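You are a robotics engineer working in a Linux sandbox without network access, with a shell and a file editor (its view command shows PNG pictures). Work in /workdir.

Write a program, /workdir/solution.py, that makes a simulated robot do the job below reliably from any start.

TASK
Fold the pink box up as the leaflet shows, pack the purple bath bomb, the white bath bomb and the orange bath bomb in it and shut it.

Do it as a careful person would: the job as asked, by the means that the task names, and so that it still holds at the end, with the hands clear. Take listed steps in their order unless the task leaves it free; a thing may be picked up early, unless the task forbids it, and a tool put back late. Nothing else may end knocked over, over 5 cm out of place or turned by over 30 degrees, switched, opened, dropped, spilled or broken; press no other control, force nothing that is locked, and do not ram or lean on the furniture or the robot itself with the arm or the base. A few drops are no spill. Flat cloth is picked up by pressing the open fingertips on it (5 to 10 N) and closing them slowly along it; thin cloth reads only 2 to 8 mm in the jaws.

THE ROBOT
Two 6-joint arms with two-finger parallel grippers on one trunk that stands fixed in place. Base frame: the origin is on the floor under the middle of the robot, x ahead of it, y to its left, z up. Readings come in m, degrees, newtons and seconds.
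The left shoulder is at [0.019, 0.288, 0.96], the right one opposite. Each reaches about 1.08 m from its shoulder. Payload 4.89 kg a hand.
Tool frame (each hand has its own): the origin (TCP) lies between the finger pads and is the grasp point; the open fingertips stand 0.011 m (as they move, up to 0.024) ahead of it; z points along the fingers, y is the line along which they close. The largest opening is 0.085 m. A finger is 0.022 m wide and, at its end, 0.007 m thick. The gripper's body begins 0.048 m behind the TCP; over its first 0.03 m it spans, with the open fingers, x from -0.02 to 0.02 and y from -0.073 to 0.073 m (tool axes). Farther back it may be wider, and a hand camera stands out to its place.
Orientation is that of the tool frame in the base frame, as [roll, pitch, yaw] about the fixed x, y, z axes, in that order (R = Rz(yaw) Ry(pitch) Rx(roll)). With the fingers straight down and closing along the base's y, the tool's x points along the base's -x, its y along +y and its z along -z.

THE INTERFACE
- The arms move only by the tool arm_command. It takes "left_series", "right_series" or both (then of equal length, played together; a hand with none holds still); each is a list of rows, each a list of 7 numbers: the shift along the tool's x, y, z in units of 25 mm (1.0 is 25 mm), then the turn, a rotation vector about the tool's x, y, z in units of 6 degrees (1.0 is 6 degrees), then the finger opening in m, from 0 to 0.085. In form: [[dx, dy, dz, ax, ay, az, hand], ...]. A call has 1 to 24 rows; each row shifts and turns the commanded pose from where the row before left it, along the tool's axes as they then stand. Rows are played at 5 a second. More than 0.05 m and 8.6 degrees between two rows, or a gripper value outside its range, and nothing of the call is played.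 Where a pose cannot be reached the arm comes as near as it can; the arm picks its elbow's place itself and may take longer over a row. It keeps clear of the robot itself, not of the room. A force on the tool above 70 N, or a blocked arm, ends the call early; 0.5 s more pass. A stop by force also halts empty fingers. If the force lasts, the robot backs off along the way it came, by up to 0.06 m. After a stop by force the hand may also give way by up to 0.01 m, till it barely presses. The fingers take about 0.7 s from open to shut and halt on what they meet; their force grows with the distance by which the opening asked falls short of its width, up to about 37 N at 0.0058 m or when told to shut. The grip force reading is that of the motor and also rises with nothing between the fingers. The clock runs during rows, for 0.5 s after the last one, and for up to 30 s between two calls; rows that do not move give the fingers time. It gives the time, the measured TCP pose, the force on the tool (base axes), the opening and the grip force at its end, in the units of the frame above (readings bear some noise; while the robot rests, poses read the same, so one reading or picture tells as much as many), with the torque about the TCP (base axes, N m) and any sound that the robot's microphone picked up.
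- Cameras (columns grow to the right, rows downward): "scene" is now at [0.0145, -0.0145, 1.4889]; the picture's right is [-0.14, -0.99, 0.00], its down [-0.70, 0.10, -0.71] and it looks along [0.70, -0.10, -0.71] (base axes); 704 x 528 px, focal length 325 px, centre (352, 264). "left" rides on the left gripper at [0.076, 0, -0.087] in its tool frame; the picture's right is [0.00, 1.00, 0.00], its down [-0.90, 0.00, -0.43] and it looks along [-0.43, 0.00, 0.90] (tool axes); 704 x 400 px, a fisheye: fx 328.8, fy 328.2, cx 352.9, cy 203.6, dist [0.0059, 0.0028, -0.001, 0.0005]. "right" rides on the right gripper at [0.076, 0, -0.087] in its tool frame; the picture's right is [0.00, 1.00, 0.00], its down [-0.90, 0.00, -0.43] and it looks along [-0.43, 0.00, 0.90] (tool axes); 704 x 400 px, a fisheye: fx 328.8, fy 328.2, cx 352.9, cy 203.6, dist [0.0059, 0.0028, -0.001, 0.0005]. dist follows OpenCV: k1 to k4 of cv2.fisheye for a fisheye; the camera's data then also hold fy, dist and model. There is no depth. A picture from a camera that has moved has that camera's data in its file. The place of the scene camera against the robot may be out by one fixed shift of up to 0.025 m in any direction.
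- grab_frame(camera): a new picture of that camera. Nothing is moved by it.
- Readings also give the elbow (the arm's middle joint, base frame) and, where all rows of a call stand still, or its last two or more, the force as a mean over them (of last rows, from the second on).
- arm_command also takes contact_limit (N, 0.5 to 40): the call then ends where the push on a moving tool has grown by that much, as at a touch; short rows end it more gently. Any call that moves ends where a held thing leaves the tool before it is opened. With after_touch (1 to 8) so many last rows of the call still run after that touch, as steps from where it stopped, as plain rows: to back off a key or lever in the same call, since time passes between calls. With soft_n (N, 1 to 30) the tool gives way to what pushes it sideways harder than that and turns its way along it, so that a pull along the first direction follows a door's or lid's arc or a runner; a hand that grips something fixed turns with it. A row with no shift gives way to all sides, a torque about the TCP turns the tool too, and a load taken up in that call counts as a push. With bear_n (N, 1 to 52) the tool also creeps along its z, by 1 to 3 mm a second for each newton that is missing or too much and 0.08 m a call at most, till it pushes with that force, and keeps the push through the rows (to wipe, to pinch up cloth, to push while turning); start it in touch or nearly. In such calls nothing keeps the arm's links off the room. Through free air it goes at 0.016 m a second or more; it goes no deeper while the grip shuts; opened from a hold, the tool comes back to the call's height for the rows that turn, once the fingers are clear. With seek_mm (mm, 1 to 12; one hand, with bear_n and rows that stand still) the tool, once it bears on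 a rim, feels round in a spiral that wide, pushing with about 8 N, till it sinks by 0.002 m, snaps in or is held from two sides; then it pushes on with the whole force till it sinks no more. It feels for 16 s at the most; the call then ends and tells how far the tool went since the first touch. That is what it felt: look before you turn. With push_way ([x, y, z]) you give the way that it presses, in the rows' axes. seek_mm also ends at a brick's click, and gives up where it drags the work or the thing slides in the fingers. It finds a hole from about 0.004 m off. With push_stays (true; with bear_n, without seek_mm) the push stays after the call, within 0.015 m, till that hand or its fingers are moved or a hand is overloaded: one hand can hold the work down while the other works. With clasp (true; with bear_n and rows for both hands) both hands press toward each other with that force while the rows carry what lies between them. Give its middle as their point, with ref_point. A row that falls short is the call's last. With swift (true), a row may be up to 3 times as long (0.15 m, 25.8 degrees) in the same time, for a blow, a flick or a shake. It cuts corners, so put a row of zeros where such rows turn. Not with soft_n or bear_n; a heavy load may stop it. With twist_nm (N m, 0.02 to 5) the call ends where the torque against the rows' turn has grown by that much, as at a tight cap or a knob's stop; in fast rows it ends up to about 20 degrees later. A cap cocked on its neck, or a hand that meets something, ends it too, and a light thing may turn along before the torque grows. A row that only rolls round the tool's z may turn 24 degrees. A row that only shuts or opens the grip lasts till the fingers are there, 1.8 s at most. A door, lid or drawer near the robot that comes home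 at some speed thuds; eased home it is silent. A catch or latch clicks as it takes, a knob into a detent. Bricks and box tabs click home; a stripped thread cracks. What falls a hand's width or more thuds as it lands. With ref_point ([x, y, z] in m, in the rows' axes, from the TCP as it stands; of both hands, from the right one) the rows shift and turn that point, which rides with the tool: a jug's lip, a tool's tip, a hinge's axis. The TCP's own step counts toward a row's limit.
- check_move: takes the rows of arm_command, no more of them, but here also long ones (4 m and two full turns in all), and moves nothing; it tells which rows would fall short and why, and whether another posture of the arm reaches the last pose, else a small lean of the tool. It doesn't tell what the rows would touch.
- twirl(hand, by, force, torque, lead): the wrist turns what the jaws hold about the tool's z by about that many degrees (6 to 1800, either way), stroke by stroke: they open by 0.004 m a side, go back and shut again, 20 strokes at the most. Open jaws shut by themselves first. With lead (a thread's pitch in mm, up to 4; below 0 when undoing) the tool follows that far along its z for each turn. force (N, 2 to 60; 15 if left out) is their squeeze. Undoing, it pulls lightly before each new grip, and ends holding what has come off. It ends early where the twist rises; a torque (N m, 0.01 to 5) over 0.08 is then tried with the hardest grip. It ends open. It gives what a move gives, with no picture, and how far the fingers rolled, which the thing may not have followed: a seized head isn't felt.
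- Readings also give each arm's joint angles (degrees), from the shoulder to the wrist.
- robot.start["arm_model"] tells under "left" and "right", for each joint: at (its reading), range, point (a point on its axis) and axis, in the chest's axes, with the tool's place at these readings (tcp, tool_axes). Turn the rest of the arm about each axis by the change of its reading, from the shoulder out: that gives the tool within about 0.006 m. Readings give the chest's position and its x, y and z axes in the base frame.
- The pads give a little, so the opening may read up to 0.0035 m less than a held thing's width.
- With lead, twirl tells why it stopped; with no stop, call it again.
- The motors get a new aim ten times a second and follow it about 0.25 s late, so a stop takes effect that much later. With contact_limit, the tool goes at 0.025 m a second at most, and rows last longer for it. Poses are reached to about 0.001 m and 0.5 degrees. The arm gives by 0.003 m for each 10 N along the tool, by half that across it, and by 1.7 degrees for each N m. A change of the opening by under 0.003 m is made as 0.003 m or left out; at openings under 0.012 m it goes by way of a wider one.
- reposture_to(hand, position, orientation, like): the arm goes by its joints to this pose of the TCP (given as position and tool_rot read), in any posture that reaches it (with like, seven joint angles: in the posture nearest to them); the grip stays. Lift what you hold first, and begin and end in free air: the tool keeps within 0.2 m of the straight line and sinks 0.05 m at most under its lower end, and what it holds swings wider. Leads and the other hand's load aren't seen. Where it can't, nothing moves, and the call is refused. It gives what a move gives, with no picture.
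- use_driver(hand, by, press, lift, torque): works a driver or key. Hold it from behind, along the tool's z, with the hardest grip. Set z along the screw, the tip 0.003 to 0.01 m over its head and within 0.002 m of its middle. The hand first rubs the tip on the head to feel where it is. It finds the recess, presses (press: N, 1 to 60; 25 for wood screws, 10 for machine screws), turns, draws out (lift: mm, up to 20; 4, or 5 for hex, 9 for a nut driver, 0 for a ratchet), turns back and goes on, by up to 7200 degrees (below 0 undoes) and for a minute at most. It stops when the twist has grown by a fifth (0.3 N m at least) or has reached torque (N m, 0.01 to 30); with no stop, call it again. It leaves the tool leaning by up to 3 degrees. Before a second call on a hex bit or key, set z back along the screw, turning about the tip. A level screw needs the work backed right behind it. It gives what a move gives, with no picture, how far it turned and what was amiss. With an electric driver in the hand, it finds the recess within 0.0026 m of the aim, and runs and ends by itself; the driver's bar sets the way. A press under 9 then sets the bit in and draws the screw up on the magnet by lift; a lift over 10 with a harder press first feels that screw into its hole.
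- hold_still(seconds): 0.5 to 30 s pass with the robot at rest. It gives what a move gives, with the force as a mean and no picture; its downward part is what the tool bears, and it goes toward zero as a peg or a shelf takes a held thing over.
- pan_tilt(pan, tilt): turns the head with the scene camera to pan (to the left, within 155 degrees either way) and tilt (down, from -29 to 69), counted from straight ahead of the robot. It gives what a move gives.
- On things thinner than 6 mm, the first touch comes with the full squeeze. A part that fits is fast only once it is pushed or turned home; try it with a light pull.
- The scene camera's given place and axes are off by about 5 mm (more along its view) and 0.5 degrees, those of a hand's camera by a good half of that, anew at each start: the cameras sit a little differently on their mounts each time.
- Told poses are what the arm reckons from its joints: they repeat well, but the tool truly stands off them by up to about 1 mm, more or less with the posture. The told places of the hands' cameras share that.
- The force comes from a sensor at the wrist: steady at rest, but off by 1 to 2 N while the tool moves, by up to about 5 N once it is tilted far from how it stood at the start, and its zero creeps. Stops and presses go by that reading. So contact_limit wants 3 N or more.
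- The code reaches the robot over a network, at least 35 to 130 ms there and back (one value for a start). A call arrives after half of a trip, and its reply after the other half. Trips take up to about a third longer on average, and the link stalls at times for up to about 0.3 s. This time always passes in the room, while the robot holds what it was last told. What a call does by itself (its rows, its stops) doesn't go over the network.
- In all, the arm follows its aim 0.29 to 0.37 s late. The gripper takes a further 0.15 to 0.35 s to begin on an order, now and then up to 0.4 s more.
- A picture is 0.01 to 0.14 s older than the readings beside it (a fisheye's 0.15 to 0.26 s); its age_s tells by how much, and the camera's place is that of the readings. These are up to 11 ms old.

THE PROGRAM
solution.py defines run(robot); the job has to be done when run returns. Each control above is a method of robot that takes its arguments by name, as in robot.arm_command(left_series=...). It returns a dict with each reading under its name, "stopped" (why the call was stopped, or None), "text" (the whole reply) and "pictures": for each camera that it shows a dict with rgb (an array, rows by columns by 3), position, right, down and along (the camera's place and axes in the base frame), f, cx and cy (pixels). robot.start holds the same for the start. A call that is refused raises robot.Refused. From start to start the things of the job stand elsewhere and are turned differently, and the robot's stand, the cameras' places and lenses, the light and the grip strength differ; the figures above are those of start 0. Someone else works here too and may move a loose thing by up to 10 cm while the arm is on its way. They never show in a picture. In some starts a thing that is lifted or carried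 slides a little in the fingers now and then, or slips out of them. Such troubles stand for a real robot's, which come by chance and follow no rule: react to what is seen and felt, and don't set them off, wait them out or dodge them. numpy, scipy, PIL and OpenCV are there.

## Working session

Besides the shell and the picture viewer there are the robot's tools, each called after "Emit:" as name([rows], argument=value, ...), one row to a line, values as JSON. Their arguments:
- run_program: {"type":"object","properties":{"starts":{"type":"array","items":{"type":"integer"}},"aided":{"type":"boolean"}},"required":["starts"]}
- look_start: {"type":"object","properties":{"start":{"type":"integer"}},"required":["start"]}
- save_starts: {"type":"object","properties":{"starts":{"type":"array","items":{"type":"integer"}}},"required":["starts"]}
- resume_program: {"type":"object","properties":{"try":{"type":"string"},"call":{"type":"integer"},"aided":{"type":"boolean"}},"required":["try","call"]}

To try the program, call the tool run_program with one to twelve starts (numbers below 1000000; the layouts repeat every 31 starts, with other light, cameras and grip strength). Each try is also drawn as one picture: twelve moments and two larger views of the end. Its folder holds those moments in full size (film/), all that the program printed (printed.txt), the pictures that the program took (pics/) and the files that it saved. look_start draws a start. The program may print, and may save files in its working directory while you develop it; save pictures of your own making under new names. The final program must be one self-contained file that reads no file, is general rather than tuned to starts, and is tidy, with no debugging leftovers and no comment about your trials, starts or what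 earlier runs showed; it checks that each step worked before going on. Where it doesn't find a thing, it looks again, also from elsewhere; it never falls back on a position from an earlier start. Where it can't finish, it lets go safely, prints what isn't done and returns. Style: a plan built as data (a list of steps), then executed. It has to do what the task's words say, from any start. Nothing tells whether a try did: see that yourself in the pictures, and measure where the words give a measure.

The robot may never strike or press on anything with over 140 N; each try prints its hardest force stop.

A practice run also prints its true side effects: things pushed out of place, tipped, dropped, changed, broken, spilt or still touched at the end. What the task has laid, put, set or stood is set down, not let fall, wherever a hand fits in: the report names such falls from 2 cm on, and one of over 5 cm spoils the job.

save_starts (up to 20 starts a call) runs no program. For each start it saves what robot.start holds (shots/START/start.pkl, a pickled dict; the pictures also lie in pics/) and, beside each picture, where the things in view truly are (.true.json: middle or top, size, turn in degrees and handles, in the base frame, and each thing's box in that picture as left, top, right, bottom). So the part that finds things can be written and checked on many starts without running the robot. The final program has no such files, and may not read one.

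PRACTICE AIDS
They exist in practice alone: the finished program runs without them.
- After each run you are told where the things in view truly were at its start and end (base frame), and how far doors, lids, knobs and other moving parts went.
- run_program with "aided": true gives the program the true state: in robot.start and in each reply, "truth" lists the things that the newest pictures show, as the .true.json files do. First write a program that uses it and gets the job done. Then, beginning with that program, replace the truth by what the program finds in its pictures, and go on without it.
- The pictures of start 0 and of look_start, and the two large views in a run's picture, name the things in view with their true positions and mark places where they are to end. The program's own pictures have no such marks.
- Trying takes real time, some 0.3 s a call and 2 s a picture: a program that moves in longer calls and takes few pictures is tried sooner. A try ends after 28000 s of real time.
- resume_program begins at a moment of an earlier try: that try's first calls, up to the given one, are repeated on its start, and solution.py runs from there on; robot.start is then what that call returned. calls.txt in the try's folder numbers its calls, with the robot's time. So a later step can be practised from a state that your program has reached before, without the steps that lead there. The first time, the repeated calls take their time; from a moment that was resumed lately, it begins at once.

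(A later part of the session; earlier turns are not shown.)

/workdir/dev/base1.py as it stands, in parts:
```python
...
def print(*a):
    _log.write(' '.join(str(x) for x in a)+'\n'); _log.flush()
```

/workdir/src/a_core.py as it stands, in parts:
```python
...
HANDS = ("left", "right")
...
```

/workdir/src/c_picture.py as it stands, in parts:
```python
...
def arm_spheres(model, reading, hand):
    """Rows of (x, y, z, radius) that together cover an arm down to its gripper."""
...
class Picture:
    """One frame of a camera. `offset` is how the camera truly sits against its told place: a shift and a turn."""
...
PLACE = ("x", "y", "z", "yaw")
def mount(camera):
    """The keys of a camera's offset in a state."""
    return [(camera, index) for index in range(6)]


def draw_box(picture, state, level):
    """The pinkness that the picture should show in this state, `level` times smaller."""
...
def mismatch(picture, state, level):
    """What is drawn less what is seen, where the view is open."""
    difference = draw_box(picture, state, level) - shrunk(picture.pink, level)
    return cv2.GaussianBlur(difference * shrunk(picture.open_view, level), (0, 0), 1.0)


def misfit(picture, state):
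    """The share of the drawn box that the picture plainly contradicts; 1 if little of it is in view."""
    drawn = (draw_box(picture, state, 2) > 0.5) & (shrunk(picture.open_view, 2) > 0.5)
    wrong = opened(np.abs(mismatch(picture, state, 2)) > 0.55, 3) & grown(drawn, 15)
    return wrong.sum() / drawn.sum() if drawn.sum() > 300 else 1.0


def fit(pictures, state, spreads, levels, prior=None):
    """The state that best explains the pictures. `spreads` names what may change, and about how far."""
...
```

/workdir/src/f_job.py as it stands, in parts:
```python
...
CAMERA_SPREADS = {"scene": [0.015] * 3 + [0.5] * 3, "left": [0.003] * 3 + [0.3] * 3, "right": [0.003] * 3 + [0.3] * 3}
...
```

```bash
cd /workdir && cat src/f_job.py
```

```text
# ------------------------------------------------------------------------------------- the job

COLOURS = ("purple", "white", "orange")
CAMERA_SPREADS = {"scene": [0.015] * 3 + [0.5] * 3, "left": [0.003] * 3 + [0.3] * 3, "right": [0.003] * 3 + [0.3] * 3}
FITS = 0.03                         # the misfit up to which a picture agrees with the model


class Job:
    def __init__(self, robot):
        self.robot, self.arms, self.stages = robot, Arms(robot), stages()
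        self.state = dict.fromkeys([*PLACE, *PANELS, *(key for camera in CAMERA_SPREADS for key in mount(camera))], 0.0)
        self.rest_height = max(self.arms.tip(hand)[2] for hand in HANDS) + 0.04
        self.table, self.held, self.carrying = None, None, False
        self.bombs, self.packed, self.deeper = {}, [], dict.fromkeys(PANELS, 0.0)

    @property
    def box(self):
        return frame_of(self.state)

    # ---- moving

    def move(self, hand, ways, step=0.04, **options):
        return self.arms.move(hand, [self.box.way(way) for way in ways], step, **options)

    def clear_height(self):
        """A height of the fingertips that clears the box as it now stands."""
        tops = [((RIMS[name][0] @ axes.T + origin)[:, 2]).max() for name, (axes, origin) in panel_poses(self.state).items()]
        return self.state["z"] + max(CLEAR, max(tops) + 0.025)

    def travel(self, hand, way):
        self.arms.travel({hand: self.box.way(way)}, self.clear_height())

    def park(self, *hands):
        rests = {hand: (np.array([0.56, 0.36 * SIDE[hand], self.rest_height]), DOWN, 0.0) for hand in hands}
        away = {hand: way for hand, way in rests.items() if np.linalg.norm(self.arms.way(hand)[0] - way[0]) > 0.02}
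        if away:
            self.arms.travel(away, self.clear_height())

    def press(self, ways, force):
        """Presses the shut fingertips of one or both hands down at these ways of the base frame."""
        arms = self.arms

        def raised(height):
            return {hand: (tip + Z * height, tool, gap) for hand, (tip, tool, gap) in ways.items()}

        arms.travel(raised(self.state["z"] + 0.07 - min(tip[2] for tip, _, _ in ways.values()) + 0.005), self.clear_height())
        if arms.play({hand: [way] for hand, way in raised(0.005).items()}, contact_limit=8):
            raise Trouble("something is under the fingers")
        idle = {hand: arms.force(hand) for hand in ways}
        arms.play({hand: [way] for hand, way in raised(-force * GIVE).items()}, 0.005)
        eased = {}
        for hand in ways:
            tip, tool, gap = arms.way(hand)
            felt = arms.force(hand) - idle[hand]
            eased[hand] = [(tip + np.clip((felt - force * Z) * (0.0003, 0.0003, GIVE), -0.006, 0.006), tool, gap)]
        arms.play(eased, 0.005)
        if any((arms.force(hand) - idle[hand])[2] < 0.5 * force for hand in ways):
            raise Trouble("the fingers found nothing to press on")

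    def release(self):
        """Takes the holding hand off the box."""
        if self.held:
            hand, self.held = self.held.hand, None
            self.arms.shift(hand, Z * 0.03, 0.015)

    def hold(self, hold):
        """Has one hand hold the box down, and makes sure that it does so at the right spot."""
        if self.held is hold and np.linalg.norm(self.box.point(hold.way[0]) - self.arms.tip(hold.hand)) < 0.012:
            return
        self.park(OTHER[self.held.hand]) if self.held else None
        self.release()
        self.park(OTHER[hold.hand])
        before = self.box
        self.press({hold.hand: self.box.way(hold.way)}, hold.force)
        self.held = hold
        self.look()
        if before.distance(self.box) > 0.012:
            raise Trouble("the box has moved")

    def withdraw(self):
        """Sets down what is carried and takes both hands clear, the working hand first."""
        if self.carrying:
            self.set_down()
        hands = (OTHER[self.held.hand], self.held.hand) if self.held else HANDS
        self.held = None
        for hand in hands:
            self.park(hand)

    # ---- looking

    def picture(self, camera):
        reply = self.robot.grab_frame(camera=camera)
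        spheres = np.vstack([arm_spheres(self.robot.start["arm_model"][hand], self.arms.last, hand) for hand in HANDS])
        return Picture(camera, reply["pictures"][camera], np.array([self.state[key] for key in mount(camera)]), spheres)

    def view(self, hand, target, azimuth, distance, gap=0.0):
        way = gaze(hand, target, azimuth, distance, gap)
        self.arms.play({hand: self.arms.route(hand, way, self.clear_height()) + [way] * 2}, 0.045)
        self.arms.sync(hand)
        return self.picture(hand)

    def see_box(self, picture, searches=None, loose=False):
        """Fits the box to a picture, trying the panels in `searches` at all the angles given. Tells whether it fits."""
        searches = searches or {}
        hidden = [(*bomb.middle + Z * 0.011, 0.042) for bomb in self.bombs.values()]
        picture = picture.without(hidden + [(*self.arms.tip("right"), 0.045)] * self.carrying)
        state = fit([picture], self.state, dict(x=0.1, y=0.1, yaw=15) if loose else dict(x=0.01, y=0.01, yaw=2),
                    (8,) * 10 * loose + (4, 4, 4))
        for name, angles in searches.items():
            state[name] = best_angle(picture, state, name, angles)
        spreads = {name: 10 if name in searches else 2 for name in PANELS if state[name] > 5 or name in searches}
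        state = fit([picture], state, dict(spreads, x=0.01, y=0.01, yaw=2), (2, 2, 1, 1))
        if misfit(picture, state) > FITS:
            return False
        self.state = state
        return True

    def look(self, searches=None, hand="right", y=0.02):
        """Measures where the box stands and how these panels stand, with the hand that does not hold it."""
        if self.held:
            hand, y = OTHER[self.held.hand], self.held.view
        for turn, distance in ((0, 0.29), (0, 0.31), (-30 * SIDE[hand], 0.33)):
            picture = self.view(hand, self.box.point((0, y, 0.01)), self.box.yaw + turn, distance)
            if self.see_box(picture, searches) or self.see_box(picture, searches, loose=True):
                return picture
        raise Trouble("the box does not look as it should")

    def overview(self):
        """With the hands parked, finds the box and the loose bath bombs again in the head's picture."""
        picture = self.picture("scene")
        rough = fit([picture], self.state, dict(x=0.1, y=0.1, yaw=15), (8,) * 6 + (4, 4, 4, 2, 2))
        if frame_of(rough).distance(self.box) > 0.01 and misfit(picture, rough) < misfit(picture, self.state):
            self.state = rough
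        for colour in COLOURS:
            bomb = see_bomb(picture, colour, self.box.origin, 0.65, self.table.holds)
            if bomb and colour not in self.packed:
                self.bombs[colour] = bomb

    def survey(self):
        """Finds the blank, measures the cameras against it, then finds the table and the bath bombs."""
        self.park(*HANDS)
        pan, tilt = self.robot.start["head pan, tilt"]
        for aside, down in ((25, 0), (-25, 0), (0, 15), (0, -15), (0, 0)):
            found = find_blank(self.picture("scene"), self.state)
            if found:
                break
            self.arms.last = self.robot.pan_tilt(pan=pan + aside, tilt=min(tilt + down, 69))
        else:
            raise Trouble("no flat pink blank is in sight")
        self.state, pictures = found, []
        for hand, y in (("left", 0.1), ("right", -0.06)):
            for turn in (0, 75 * SIDE[hand], -75 * SIDE[hand]):
                target = self.box.point((0, y, 0))
                pictures.append(self.view(hand, target, bearing(target - SHOULDER[hand]) + turn, 0.34))
                if len(pictures) == 1:
                    self.state = fit(pictures, self.state, dict(x=0.1, y=0.1, z=0.03, yaw=15), (8,) * 6 + (4, 4, 2))
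            self.park(hand)
        pictures.append(self.picture("scene"))
        spreads = dict(x=0.02, y=0.02, z=0.02, yaw=3)
        for camera, spread in CAMERA_SPREADS.items():
            spreads.update(zip(mount(camera), spread))
        told = {key: value if key in PLACE else 0.0 for key, value in self.state.items()}
        state = fit(pictures, self.state, spreads, (8, 4, 4, 2, 2, 1, 1, 1), told)
        if max(misfit(picture, state) for picture in pictures) > FITS / 3:
            raise Trouble("the pictures of the blank do not agree")
        self.state = state
        pictures[-1].offset = np.array([state[key] for key in mount("scene")])
        self.table = Table(pictures[-1], self.box)
        self.overview()

    # ---- placing the box

    def place(self, name):
        """Sees to it that the box stands where the hands reach all that this stage needs."""
        works = list(self.stages.values())[list(self.stages).index(name):]
        loose = [colour for colour in self.bombs if colour not in self.packed]

        def spare(place):
            return margins(works[0], self.table, place.origin[None], place.yaw)[0]

        def depth(colour, place):
            return crowding(works[0], self.state, place.origin[None], place.yaw, self.bombs[colour].middle[None]).max()

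        goal = self.box
        if spare(goal) < (0.0 if self.held else 0.008) or any(depth(colour, goal) > 0.012 for colour in loose):
            goal = best_place(works, self.table, self.box, self.state, [self.bombs[colour] for colour in loose])
        for colour in loose:
            if depth(colour, goal) > 0.012:
                self.withdraw()
                self.set_aside(colour, goal)
        if goal.distance(self.box) > 0.012:
            self.withdraw()
            self.slide(goal)
            if goal.distance(self.box) > 0.02:
                raise Trouble("the box did not slide along")

    def slide(self, goal):
        """Slides the box to its goal under the fingertips of both hands."""
        front = (0, -0.083, WALL_TOP - 0.002) if self.state["front wall"] > 70 else (-0.02, -0.112, CARD)
        start, ways = self.box, {}
        for hand, point in (("left", (-0.01, 0.19, CARD)), ("right", front)):
            out = bearing(start.point(point) - SHOULDER[hand])
            ways[hand] = resting(start.point(point), rot(Z, out) @ rot(Y, -25) @ DOWN)
        self.press(ways, 10)
        count = int(start.distance(goal) / 0.012) + 2
        for hand in HANDS:
            tip, tool, gap = self.arms.way(hand)
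            way = start.local(tip), start.axes.T @ tool, gap
            ways[hand] = [start.toward(goal, share).way(way) for share in np.linspace(0, 1, count + 1)[1:]]
        self.arms.play(ways)
        self.state.update(zip(PLACE, (*goal.origin, goal.yaw)))
        self.arms.play({hand: [(series[-1][0] + Z * 0.02, *series[-1][1:])] for hand, series in ways.items()}, 0.01)
        self.park(*HANDS)
        self.look(hand="left", y=0.08)

    # ---- folding

    def prise(self, crease):
        """Pushes a fingertip on the free edge of a flat panel and carries that edge up."""
        hand, beside = crease.hand, crease.length + 0.006
        self.travel(hand, crease.at(beside, CLEAR))
        self.move(hand, [crease.at(beside, 0.02), crease.at(beside, 0.004)])
        idle, out = self.arms.force(hand), self.box.axes @ crease.out
        outward = out @ heading(bearing(self.arms.tip(hand) - SHOULDER[hand]))
        depth, radius = 0.0012 + 0.00012 * crease.push * max(outward, 0), crease.length - 0.0004 * crease.push
        self.move(hand, [crease.at(beside - 0.001, -0.001), crease.at(radius, -depth)], 0.003)
        for _ in range(3):
            missing = crease.push - (self.arms.force(hand) - idle) @ out
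            if missing < 2:
                break
            radius -= min(0.006, missing * 0.00055)
            self.move(hand, [crease.at(radius, -depth)], 0.003)
        self.move(hand, crease.prise(radius, depth))

    def fold(self, name, stage_name, peak, least, most):
        """Bends a panel over to `peak`, from where it springs back to between `least` and `most`."""
        crease, peak = CREASES[name], min(peak + self.deeper[name], 175)
        self.place(stage_name)
        self.hold(crease.hold)
        if self.state[name] < 20:
            self.prise(crease)
            self.move(crease.hand, crease.back_off(), 0.02)
        else:
            self.travel(crease.hand, crease.at(crease.length + 0.008, CLEAR))
        self.move(crease.hand, crease.bend(peak))
        if peak > 125:
            self.arms.wait(10)
        self.move(crease.hand, crease.unbend(peak), 0.02)
        self.state[name] = (least + most) / 2
        self.look({name: range(0, 125, 3)})
        if self.state[name] < least:
            self.deeper[name] += (least + 2 - self.state[name]) / 0.6 if self.state[name] > 20 else 0
            raise Retry(f"the {name} stands at only {self.state[name]:.0f} degrees")

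    def fold_ear(self, name):
        self.place("tray")
        self.hold(HOLD_FLOOR if "back" in name else HOLD_INNER_WALL)
        hover, sweep, squeeze, leave = ear_stroke(name, 0.02 - self.deeper[name])
        self.travel("left", hover[0])
        self.move("left", sweep[:1])
        self.move("left", sweep[1:], 0.008)
        self.move("left", squeeze + leave, 0.015)
        self.state[name] = 85.0
        self.look({name: range(0, 125, 3)})
        if self.state[name] < 76:
            self.deeper[name] = min(self.deeper[name] + 0.003, 0.009) if self.state[name] > 50 else self.deeper[name]
            raise Retry(f"the {name} stands at only {self.state[name]:.0f} degrees")

    def prise_open(self, name, stage_name, least):
        """Leaves a panel standing off the table, so that a finger fits under it."""
        crease = CREASES[name]
        self.place(stage_name)
        self.hold(crease.hold)
        self.prise(crease)
        self.move(crease.hand, crease.back_off()[:1], 0.02)
        self.state[name] = least + 8.0
        self.look({name: range(0, 60, 2)})
        if self.state[name] < least:
            raise Retry(f"the {name} did not come up")

    def lock_front(self):
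        """Raises the front wall and rolls the inner wall over the ears till its tabs click into the floor."""
        self.place("tray")
        self.hold(HOLD_TRAY)
        under, over = front_stroke()
        self.travel("right", under[0])
        self.move("right", under[1:], 0.012)
        self.move("right", over, 0.008)
        self.arms.sounds = ""
        self.move("right", [front_finger(-0.083, 0.023, 0, -1), front_finger(-0.083, 0.007, 0, -1)], 0.003)
        for z in (0.003, -0.001, -0.005):
            if self.arms.sounds.count("click") < 2:
                self.move("right", [front_finger(-0.083, z, 0, -1)] * 2, 0.003)
        self.move("right", [front_finger(-0.05, 0.016, 0, -1)], 0.008)
        self.state.update({"front wall": 89.6, "wall top": 80.0, "inner wall": 99.3})
        self.state.update({name: 89.0 for name in PANELS if "side" in name or "front ear" in name})
        self.look({"front wall": range(30, 100, 3)})
        if self.state["front wall"] < 84:
            raise Retry("the front wall did not lock")

    def shut(self):
        """Raises the back wall and the lid, leads the wings and the flap into the box and presses the lid home."""
        self.place("lid")
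        self.hold(HOLD_WALL)
        under, up, tuck, enter, free = lid_stroke()
        self.travel("left", under[0])
        self.move("left", under[1:])
        self.move("left", up + tuck, 0.015)
        self.move("left", enter, 0.008)
        self.move("left", free, 0.01)
        self.state.update({"back wall": 90.0, "lid": 75.0})
        self.release()
        self.arms.shift("right", self.box.axes @ (0, -0.12, 0.03), 0.02)
        self.move("left", [on_lid(90, lid, 0.135, 0) for lid in (82, 88, 92, 94)], 0.005)
        self.arms.wait(10)
        self.move("left", [on_lid(90, 85, 0.135, 0)], 0.005)
        self.state.update({"lid": 90.0, "near wing": 86.0, "far wing": 90.0, "flap": 95.0})
        self.park("right")
        self.look({"lid": range(40, 96, 2)}, "left", 0.03)
        if self.state["lid"] < 86:
            raise Retry("the lid does not stay shut")

    # ---- packing

    def find(self, colour):
        """Looks at a bath bomb from close above, and for it from farther off if it is not there."""
        for attempt in range(5):
            if colour in self.bombs:
                near = self.bombs[colour].middle
                out = bearing(near - SHOULDER["right"])
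                picture = self.view("right", near, out + 40 * (attempt // 2) * (-1) ** attempt, 0.23)
                self.see_bombs(picture)
                bomb = self.bombs[colour]
                if bomb.middle is not near and bomb.whole and np.linalg.norm(bomb.middle - near) < 0.04:
                    return bomb
                if bomb.middle is not near:
                    continue
            self.park(*HANDS)
            self.overview()
            if colour not in self.bombs:
                picture = self.view("right", self.box.point((0.05, -0.15 - 0.08 * attempt, 0)), self.box.yaw, 0.4)
                bomb = see_bomb(picture, colour, self.box.origin, 0.65, self.table.holds)
                self.bombs.update({colour: bomb} if bomb else {})
        raise Trouble(f"the {colour} bath bomb is not to be found")

    def see_bombs(self, picture):
        """Takes over the bath bombs that a hand's picture shows near where they were."""
        for colour, known in self.bombs.items():
            level = self.state["z"] + CARD * in_tray(self.box, known.middle)
            bomb = see_bomb(picture, colour, np.array([*known.middle[:2], level]), 0.14, self.table.holds)
            if bomb and (bomb.whole or np.linalg.norm(bomb.middle - known.middle) > 0.04):
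                self.bombs[colour] = bomb

    def relief(self, but, margin):
        return Relief(self.state, [bomb for colour, bomb in self.bombs.items() if colour != but], margin)

    def grip_for(self, colour, leans, most_slant):
        for margin in (0.005, 0.002):
            grip = choose_grip(self.bombs[colour], self.table, self.relief(colour, margin), leans, most_slant)
            if grip:
                return grip
        return None

    def pick(self, colour, grip):
        arms, way = self.arms, grip_way(grip, grip.width + JAW_PLAY)
        arms.travel({"right": (way[0] + Z * 0.03, *way[1:])}, self.clear_height() - 0.015)
        if arms.move("right", [way], contact_limit=5):
            raise Trouble(f"the fingers met something over the {colour} bath bomb")
        arms.move("right", [grip_way(grip, 0.0)] * 5)
        self.carrying = arms.gap("right") > 0.6 * grip.width
        if not self.carrying:
            raise Trouble(f"the fingers missed the {colour} bath bomb")

    def carry(self, colour, grip, goal):
        """Takes the gripped bath bomb to a spot over its goal, clear of all that lies between."""
        path = np.linspace(self.arms.tip("right"), goal.middle, 100)
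        height = self.relief(colour, 0.05).at(path).max() + 0.016 - goal.middle[2]
        tip, tool, gap = grip_way(goal, 0.0)
        way = tip + Z * height, tool, gap
        self.arms.move("right", self.arms.route("right", way, way[0][2]), 0.025)
        if self.arms.gap("right") < 0.6 * grip.width:
            raise Trouble(f"the {colour} bath bomb slipped out")

    def set_down(self):
        """Lowers what the right hand holds till it stands, lets go of it and lifts the hand."""
        arms, self.carrying = self.arms, False
        width = arms.gap("right")
        if width > 0.012:
            arms.shift("right", Z * (self.state["z"] - arms.way("right")[0][2] - 0.006), contact_limit=4)
            place, tool, _ = arms.aim["right"]
            gap = min(width + 0.009, OPEN)
            arms.move("right", [(place + tool[:, 2] * finger_reach(gap), tool, gap)] * 4)
        arms.shift("right", Z * 0.03, 0.015)

    def set_aside(self, colour, box_goal):
        """Moves a bath bomb to a free spot within easy reach, out of the way of the box."""
        self.park("left")
        bomb = self.find(colour)
        grip = self.grip_for(colour, (0, 15, -15, 28, -30, -38, -45), 35)
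        if not grip:
            raise Trouble(f"the fingers have no room round the {colour} bath bomb")
        spots = level_grid(self.box.origin, 0.6, 0.02).reshape(-1, 3)
        spots = spots[(self.table.inside(spots) > 0.07) & (self.table.room(spots) > 0.14)]
        spots = spots[wrist_state("right", spots, DOWN, 0.05)[0] > 0.05]
        for place in (self.box, box_goal):
            spots = spots[place.local(spots)[:, 1] < outline_points(self.state)[:, 1].min() - 0.11]
        others = [other.middle for name, other in self.bombs.items() if name != colour]
        spots = sorted(spots, key=lambda spot: np.linalg.norm(spot - bomb.middle)
                       + sum(10 * max(0.11 - np.linalg.norm(spot - other), 0) for other in others))
        turn = grip.azimuth - bearing(bomb.middle - SHOULDER["right"])
        goals = (grip._replace(middle=spot, azimuth=bearing(spot - SHOULDER["right"]) + turn) for spot in spots)
        goal = choose_goal(bomb, grip, goals, self.table, self.relief(colour, 0.006))
        if not goal:
            raise Trouble(f"there is no free spot for the {colour} bath bomb")
        self.pick(colour, grip)
        self.carry(colour, grip, goal)
        self.bombs[colour] = carried(bomb, grip, goal)
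        self.set_down()

    def slot(self, colour, grip, spot, turn):
        """The goal nearest to this spot and turn in the box at which the gripped bath bomb fits."""
        bomb, box = self.bombs[colour], self.box
        points = sorted(level_grid(Z * CARD, 0.06, 0.003).reshape(-1, 3), key=lambda p: np.linalg.norm(p[:2] - spot))
        for margin, beside in ((0.005, True), (0.003, True), (0.004, False)):
            relief = self.relief(colour, margin) if beside else Relief(self.state, [], margin)
            goals = (grip._replace(middle=box.point(point), azimuth=box.yaw + azimuth)
                     for azimuth in (turn, 90 - turn) for point in points)
            goal = choose_goal(bomb, grip, (goal for goal in goals if in_tray(box, carried(bomb, grip, goal).outline)),
                               self.table, relief)
            if goal:
                return goal
        raise Trouble(f"the {colour} bath bomb finds no room in the box")

    def pack(self, colour, spot, turn):
        self.place("pack")
        self.withdraw() if self.held else self.park("left")
        bomb = self.find(colour)
        if not in_tray(self.box, bomb.outline, 0.005):
            grip = self.grip_for(colour, (0,), 20)
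            if not grip:
                self.set_aside(colour, self.box)
                bomb = self.find(colour)
                grip = self.grip_for(colour, (0,), 35)
            if not grip:
                raise Trouble(f"the fingers have no room round the {colour} bath bomb")
            goal = self.slot(colour, grip, spot, turn)
            self.pick(colour, grip)
            self.carry(colour, grip, goal)
            self.bombs[colour] = carried(bomb, grip, goal)
            self.set_down()
            self.see_bombs(self.look())
            if not in_tray(self.box, self.bombs[colour].outline, 0.005):
                raise Retry(f"the {colour} bath bomb does not lie in the box")
        self.packed.append(colour)
```

```bash
cd /workdir && cat src/g_plan.py src/z_dev.py build dev/lib.py
```

```text
# ------------------------------------------------------------------------------------ the plan

Step = namedtuple("Step", "title action arguments")
PLAN = [
    Step("find the blank and the bath bombs", Job.survey, ()),
    Step("fold up the near side", Job.fold, ("near side", "tray", 157, 85, 92)),
    Step("fold up the far side", Job.fold, ("far side", "tray", 157, 85, 92)),
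    *(Step(f"fold in the {name}", Job.fold_ear, (name,)) for name in EARS),
    Step("prise up the inner wall", Job.prise_open, ("inner wall", "tray", 20)),
    Step("roll the front wall over and lock it", Job.lock_front, ()),
    Step("crease the near wing", Job.fold, ("near wing", "wings", 95, 38, 55)),
    Step("fold up the far wing", Job.fold, ("far wing", "wings", 160, 86, 96)),
    Step("fold up the flap", Job.fold, ("flap", "wings", 168, 96, 104)),
    Step("pack the purple bath bomb", Job.pack, ("purple", (0.045, -0.02), 0)),
    Step("pack the white bath bomb", Job.pack, ("white", (0.0, 0.056), 90)),
    Step("pack the orange bath bomb", Job.pack, ("orange", (-0.045, -0.02), 0)),
    Step("prise up the lid", Job.prise_open, ("lid", "lid", 7)),
    Step("shut the lid", Job.shut, ()),
]


def carry_out(job, step, robot):
    """Tries a step a few times. Gives None if it worked, else what last went wrong."""
    trouble = None
    for _ in range(5):
        try:
            if trouble and not isinstance(trouble, Retry):
                job.withdraw()
                if job.table:
                    job.overview()
            step.action(job, *step.arguments)
            return None
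        except (Trouble, robot.Refused) as error:
            trouble = error
    return trouble


def run(robot):
    job = Job(robot)
    for index, step in enumerate(PLAN):
        trouble = carry_out(job, step, robot)
        if trouble:
            print(f"Stopped: {trouble}. Not done: {', '.join(rest.title for rest in PLAN[index:])}.")
            break
    else:
        print("The box is folded, packed and shut.")
    try:
        job.withdraw()
    except (Trouble, robot.Refused) as error:
        print(f"The hands could not be taken fully clear: {error}.")

# ================= development overlay
import sys, pickle, time, traceback
np.set_printoptions(precision=4, suppress=True, linewidth=200)
_log = open('log.txt', 'w')
def L(*a):
    _log.write(' '.join(str(x) for x in a) + '\n'); _log.flush()
DEV = dict(job=None, calls=0, T={}, seen=[], pics=[], strict=STRICT, t0=time.time())
TN = {'near side': 'left side', 'far side': 'right side', 'near wing': 'left lid wing', 'far wing': 'right lid wing', 'flap': 'lid flap',
      **{f'{w} {e} ear': f"{'left' if w == 'near' else 'right'} {e} ear" for w in ('near', 'far') for e in ('back', 'front')},
      **{n: n for n in ('front wall', 'wall top', 'inner wall', 'back wall', 'lid')}}
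AB = {n: ''.join(w[0] for w in n.split()) if ' ' in n else n for n in PANELS}
AB.update({'front wall': 'FW', 'back wall': 'BW'})
def _v(a, k=1000, d=1): return '[' + ' '.join(f'{x * k:.{d}f}' for x in a) + ']'
def _note(r):
    t = r.get('truth')
    if t:
        if isinstance(t, dict): t = t.get('things', t)
        for k in t: DEV['T'][k['name']] = k
        DEV['seen'] = [k['name'] for k in t]
def true_angles():
    return {n: DEV['T']['pink box ' + t]['now'] for n, t in TN.items() if 'pink box ' + t in DEV['seen']}
def true_frame():
    T = DEV['T']
    if 'pink box' not in DEV['seen']: return None
    b = T['pink box']; A = [(0, 0)]; B = [b['centre'][:2]]; ta = true_angles()
    loc = {'back wall': (0, .0866), 'front wall': (0, -.0865), 'left side': (-.0815, 0), 'right side': (.0815, 0)}
    if abs(ta.get('back wall', 9)) < 2:
        loc['lid'] = (0, .1377)
        if abs(ta.get('lid', 9)) < 2: loc['lid flap'] = (0, .3008)
    for k, v in loc.items():
        if 'pink box ' + k in DEV['seen']: A.append(v); B.append(T['pink box ' + k]['pivot'][:2])
    A = np.array(A); B = np.array(B); yaw = b['yaw']
    if len(A) > 2:
        a = A - A.mean(0); bb = B - B.mean(0); yaw = np.degrees(np.arctan2((a[:, 0] * bb[:, 1] - a[:, 1] * bb[:, 0]).sum(), (a * bb).sum()))
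    return Frame(*(B.mean(0) - rot(Z, yaw)[:2, :2] @ A.mean(0)), 0.74, yaw)
class Spy:
    def __init__(s, r): s._r = r; s.start = r.start; s.Refused = r.Refused; s.prev = {}
    def __getattr__(s, name):
        f = getattr(s._r, name)
        def call(**kw):
            r = f(**kw); DEV['calls'] += 1; _note(r); job = DEV['job']
            if name in ('arm_command', 'hold_still') and job:
                fr = sys._getframe(1); names = []
                while fr and fr.f_code.co_name != 'carry_out':
                    if fr.f_code.co_name not in ('play', 'move', 'shift', 'wrapped'): names.append(fr.f_code.co_name)
                    fr = fr.f_back
                job.arms.last = r; o = ''
                for h in [h for h in HANDS if h + '_series' in kw] or HANDS:
                    tip = job.arms.tip(h)
                    o += f" {h[0]}{_v(job.box.local(tip))} F{_v(job.box.axes.T @ job.arms.force(h), 1)} g{job.arms.gap(h) * 1000:.0f}"
                ta = true_angles(); ch = {AB[n]: round(a) for n, a in ta.items() if abs(a - s.prev.get(n, 0)) > 0.9}
                s.prev.update({n: a for n, a in ta.items() if AB[n] in ch})
                tf = true_frame(); d = job.box.local(tf.origin) if tf else None
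                if tf and (np.linalg.norm(d[:2]) > 0.002 or abs(wrap(tf.yaw - job.box.yaw)) > 0.8): o += f" box{_v(d[:2])}{wrap(tf.yaw - job.box.yaw):.1f}"
                ex = [x[:160] for x in r['text'].split('\n') if x and not x.startswith(('time_s', 'left_', 'right_', 'chest', 'head pan', 'left joints', 'right joints'))]
                L(f"  {DEV['calls']} {r['time_s']:.0f}s {'<'.join(names[:2])}{o}", ' '.join(f'{k}:{v}' for k, v in ch.items()), *ex)
            return r
        return call
def _wrap(name, after=None, before=None):
    f = getattr(Job, name)
    def wrapped(self, *a, **k):
        if before: before(self, *a, **k)
        t = time.process_time(); r = f(self, *a, **k); DEV['dt'] = time.process_time() - t
        if after: after(self, r, *a, **k)
        return r
    setattr(Job, name, wrapped)
def _cmp(job, tag):
    tf, ta = true_frame(), true_angles(); o = f"@({job.state['x']:.3f},{job.state['y']:.3f},{job.state['z']:.4f},{job.state['yaw']:.1f})"
    if tf: o += f" err{_v(tf.local(job.box.origin))}{wrap(job.box.yaw - tf.yaw):.2f}"
    L(f" * {tag} {o}", ' '.join(f"{AB[n]}:{job.state[n]:.0f}" + (f"/{ta[n]:.0f}" if n in ta and abs(ta[n] - job.state[n]) > 1 else '') for n in TN if abs(job.state[n]) > 1 or abs(ta.get(n, 0)) > 2), f"cpu{DEV['dt']:.1f}")
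def _pic(job, p, cam):
    tf = true_frame()
    DEV['pics'].append(dict(call=DEV['calls'], cam=cam, last={k: v for k, v in job.arms.last.items() if k not in ('pictures', 'truth')}, data={k: v for k, v in p.data.items() if k != 'rgb'},
                            png=cv2.imencode('.png', p.data['rgb'])[1], state=dict(job.state), bombs={c: tuple(b) for c, b in job.bombs.items()}, carrying=job.carrying,
                            angles=true_angles(), frame=tf and (*tf.origin, tf.yaw), truth={n: DEV['T'][n] for n in DEV['seen'] if 'bomb' in n}))
_wrap('picture', _pic)
_misfit = misfit
def misfit(p, s):
    DEV['mis'] = _misfit(p, s); return DEV['mis']
def _seen(job, r, p, searches=None, loose=False):
    DEV['pics'][-1]['searches'] = searches
    _cmp(job, f"see {p.camera} {'ok' if r else 'BAD'} mis{DEV['mis']:.3f}")
_wrap('see_box', _seen)
def _bombs(job, *a):
    o = ''
    for c, b in job.bombs.items():
        t = DEV['T'].get(c + ' bath bomb'); o += f" {c[0]}{_v(job.box.local(b.middle)[:2], d=0)}{'' if b.whole else 'part'}"
        if t: o += f"e{_v((b.middle - t['centre'])[:2], d=0)}" + (f"tilt{t['tilt']}" if t['tilt'] else '')
    L(' * bombs' + o)
_wrap('see_bombs', _bombs); _wrap('overview', _bombs)
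def _surv(job, r):
    _cmp(job, 'survey'); L(' * mounts', *[_v([job.state[k] for k in mount(c)][:3]) + _v([job.state[k] for k in mount(c)][3:], 1, 2) for c in CAMERA_SPREADS], 'table', job.table.frame.origin, job.table.frame.yaw, np.round(job.table.ends, 2))
_wrap('survey', _surv)
_wrap('slide', before=lambda job, g: L(' * slide to', g.origin, g.yaw))
_wrap('pick', before=lambda job, c, g: L(f' * pick {c} az{g.azimuth:.0f} lean{g.lean} w{g.width * 1000:.0f}'))
_wrap('carry', before=lambda job, c, g, goal: L(f' * carry to {_v(job.box.local(goal.middle))} az{goal.azimuth - job.box.yaw:.0f}'))
def _save(job, index):
    d = {k: v for k, v in job.__dict__.items() if k not in ('robot', 'arms', 'stages', 'table', 'held', 'bombs')}
    d['table'] = job.table and dict(job.table.__dict__, frame=(*job.table.frame.origin, job.table.frame.yaw))
    d['held'] = next((k for k, v in globals().items() if k.startswith('HOLD_') and v is job.held), None)
    d['bombs'] = {c: tuple(b) for c, b in job.bombs.items()}; d['aim'] = dict(job.arms.aim); d['index'] = index; d['calls'] = DEV['calls']; d['model'] = job.robot.start['arm_model']
    DEV.setdefault('saves', {})[DEV['calls']] = pickle.loads(pickle.dumps(d))
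def _load(job, d):
    d = dict(d); job.arms.aim = d.pop('aim'); DEV['calls'] = d.pop('calls'); index = d.pop('index'); job.robot.start = dict(job.robot.start, arm_model=d.pop('model'))
    t = d.pop('table')
    if t: job.table = Table.__new__(Table); job.table.__dict__.update(t, frame=Frame(*t['frame']))
    h = d.pop('held'); job.held = h and globals()[h]; job.bombs = {c: Bomb(*b) for c, b in d.pop('bombs').items()}
    job.__dict__.update(d); return index
class Halt(Exception): pass
def _step(i, step):
    def action(job, *a):
        _save(job, i); L(f"== {i} {step.title} (call {DEV['calls']}, real {time.time() - DEV['t0']:.0f}s)")
        if STOP is not None and i >= STOP: raise Halt
        try: getattr(Job, step.action.__name__)(job, *a)
        except Exception as e:
            L('!! ' + type(e).__name__, e)
            if DEV['strict'] and not isinstance(e, Retry): L(traceback.format_exc()[-600:]); raise Halt
            raise
    return step._replace(action=action)
_run, _init = run, Job.__init__
def run(robot):
    global PLAN
    _note(robot.start); spy = Spy(robot); PLAN = [_step(i, s) for i, s in enumerate(PLAN)]
    saved = RESUME and pickle.loads(__import__('zlib').decompress(__import__('base64').b85decode(RESUME)))
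    if saved: PLAN = PLAN[saved['index']:]
    def init(job, r):
        _init(job, r); DEV['job'] = job
        if saved: _load(job, saved)
    Job.__init__ = init
    try: _run(spy)
    except Halt: pass
    except Exception: L(traceback.format_exc()); raise
    finally:
        L(f"== end real {time.time() - DEV['t0']:.0f}s", {AB[n]: a for n, a in true_angles().items()})
        pickle.dump(dict(pics=DEV['pics'], saves=DEV.get('saves'), model=spy.start.get('arm_model')), open('dev.pkl', 'wb'))
#!/usr/bin/env python3
# ./build [final] [strict] [stop=N] [resume=RUN:CALL] [extra=file]
import sys,glob,pickle,zlib,base64
opt=dict((a.split('=')+[True])[:2] for a in sys.argv[1:])
code=''.join(open(f).read() for f in sorted(glob.glob('/workdir/src/[a-y]_*.py')))
if 'final' not in opt:
    res=None
    if 'resume' in opt:
        r,c=opt['resume'].split(':'); d=pickle.load(open(glob.glob(f'/workdir/runs/{r}*')[0]+'/dev.pkl','rb'))['saves'][int(c)]
        res=base64.b85encode(zlib.compress(pickle.dumps(d))).decode()
    code+=f"\nSTRICT={'strict' in opt}\nSTOP={opt.get('stop')}\nRESUME={res!r}\n"
    if 'extra' in opt: code+=open(opt['extra']).read()
    code+=open('/workdir/src/z_dev.py').read()
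open('/workdir/solution.py','w').write(code); compile(code,'solution.py','exec'); print(len(code.splitlines()),'lines',len(code),'bytes')
import sys,pickle,json,glob,time,os
exec(''.join(open(f).read() for f in sorted(glob.glob('/workdir/src/[a-y]_*.py'))))
from PIL import Image
np.set_printoptions(precision=4,suppress=True,linewidth=180)
def state0():
    s={n:0.0 for n in PANELS}; s.update({k:0.0 for c in ('scene','left','right') for k in mount(c)}); s.update(dict.fromkeys(PLACE,0.0)); return s
def startpic(s,c='scene'):
    st=pickle.load(open(f'/workdir/shots/{s}/start.pkl','rb'))
    sp=np.vstack([arm_spheres(st['arm_model'][h],st,h) for h in HANDS])
    t=json.load(open(glob.glob(f'/workdir/shots/{s}/pics/*scene.true.json')[0])); t=t['things'] if isinstance(t,dict) else t
    return Picture(c,st['pictures'][c],np.zeros(6),sp),{k['name']:k for k in t}
```

```bash
cd /workdir && cat >> dev/lib.py <<'E'
def load(run):
    return pickle.load(open(glob.glob(f'/workdir/runs/{run}*')[0]+'/dev.pkl','rb'))
def mkpic(D,i,state=None):
    p=D['pics'][i]; st=state or p['state']
    data=dict(p['data'],rgb=cv2.imdecode(p['png'],1))
    sp=np.vstack([arm_spheres(D['model'][h],p['last'],h) for h in HANDS])
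    return Picture(p['cam'],data,np.array([st[k] for k in mount(p['cam'])]),sp)
def overlay(p,state):
    im=p.data['rgb'].copy(); d=draw_box(p,state,1)>0.5
    e=d&~cv2.erode(d.astype(np.uint8),np.ones((3,3))).astype(bool); im[e]=(0,255,0); im[~p.open_view]//=2
    m=mismatch(p,state,1); v=np.dstack([np.clip(m,0,1)*255,p.pink*90,np.clip(-m,0,1)*255]).astype(np.uint8)
    return np.hstack([im,v])
def show(ims,name='v/o.png',cols=1,scale=1.0):
    h=max(i.shape[0] for i in ims); w=max(i.shape[1] for i in ims)
    ims=[np.pad(i,((0,h-i.shape[0]),(0,w-i.shape[1]),(0,0))) for i in ims]
    while len(ims)%cols: ims.append(0*ims[0])
    m=np.vstack([np.hstack(ims[k:k+cols]) for k in range(0,len(ims),cols)])
    Image.fromarray(cv2.resize(m,None,fx=scale,fy=scale,interpolation=cv2.INTER_AREA)).save('/workdir/'+name)
E
cat > /tmp/s1.py <<'E'
exec(open('/workdir/dev/lib.py').read())
for run in ('041_start5','041_start2'):
    D=load(run); P=D['pics']; print([ (p['cam'],p['call']) for p in P])
    pics=[mkpic(D,i) for i in range(1,8)]
    st=P[7]['state']
    spreads = dict(x=0.02, y=0.02, z=0.02, yaw=3)
    for camera, spread in CAMERA_SPREADS.items(): spreads.update(zip(mount(camera), spread))
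    told = {key: value if key in PLACE else 0.0 for key, value in st.items()}
    t=time.time(); s=fit(pics, st, spreads, (8, 4, 4, 2, 2, 1, 1, 1), told); print(time.time()-t)
    print([round(s[k],4) for k in PLACE],P[7]['frame'])
    for c in CAMERA_SPREADS: print(c,np.array([s[k] for k in mount(c)]))
    print([round(misfit(p,s),4) for p in pics])
    show([overlay(p,s) for p in pics],f'v/{run}.png',2,0.6)
E
python3 /tmp/s1.py
```

```text
[('scene', 2), ('left', 4), ('left', 6), ('left', 8), ('right', 11), ('right', 13), ('right', 15), ('scene', 17)]
3.3983640670776367
[np.float64(0.7599), np.float64(0.0711), np.float64(0.7458), np.float64(31.5286)] (np.float64(0.760102113638732), np.float64(0.0710215377324574), np.float64(0.74), 31.250078709972563)
scene [ 0.0011  0.0063  0.0051 -0.0013 -0.028   0.0693]
left [-0.0016  0.0015 -0.0002 -0.0307  0.0282 -0.3386]
right [ 0.0006  0.0014  0.0015 -0.0238  0.199  -0.3579]
[np.float64(0.0032), np.float64(0.0), np.float64(0.0004), np.float64(0.0), np.float64(0.0028), np.float64(0.0255), np.float64(0.0)]
[('scene', 2), ('left', 4), ('left', 6), ('left', 8), ('right', 11), ('right', 13), ('right', 15), ('scene', 17)]
3.585327386856079
[np.float64(0.8583), np.float64(0.2268), np.float64(0.7407), np.float64(-2.2063)] (np.float64(0.8592251762010281), np.float64(0.2265778455093731), np.float64(0.74), -2.0)
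scene [ 0.0036  0.0027 -0.0002 -0.0096  0.1321 -0.0175]
left [ 0.0003 -0.0003  0.0025 -0.156  -0.0129  0.398 ]
right [-0.0003 -0.0003  0.0013  0.0538 -0.1325  0.1162]
[np.float64(0.0019), np.float64(0.022), np.float64(0.0213), np.float64(0.0016), np.float64(0.0), np.float64(0.0172), np.float64(0.0)]
```

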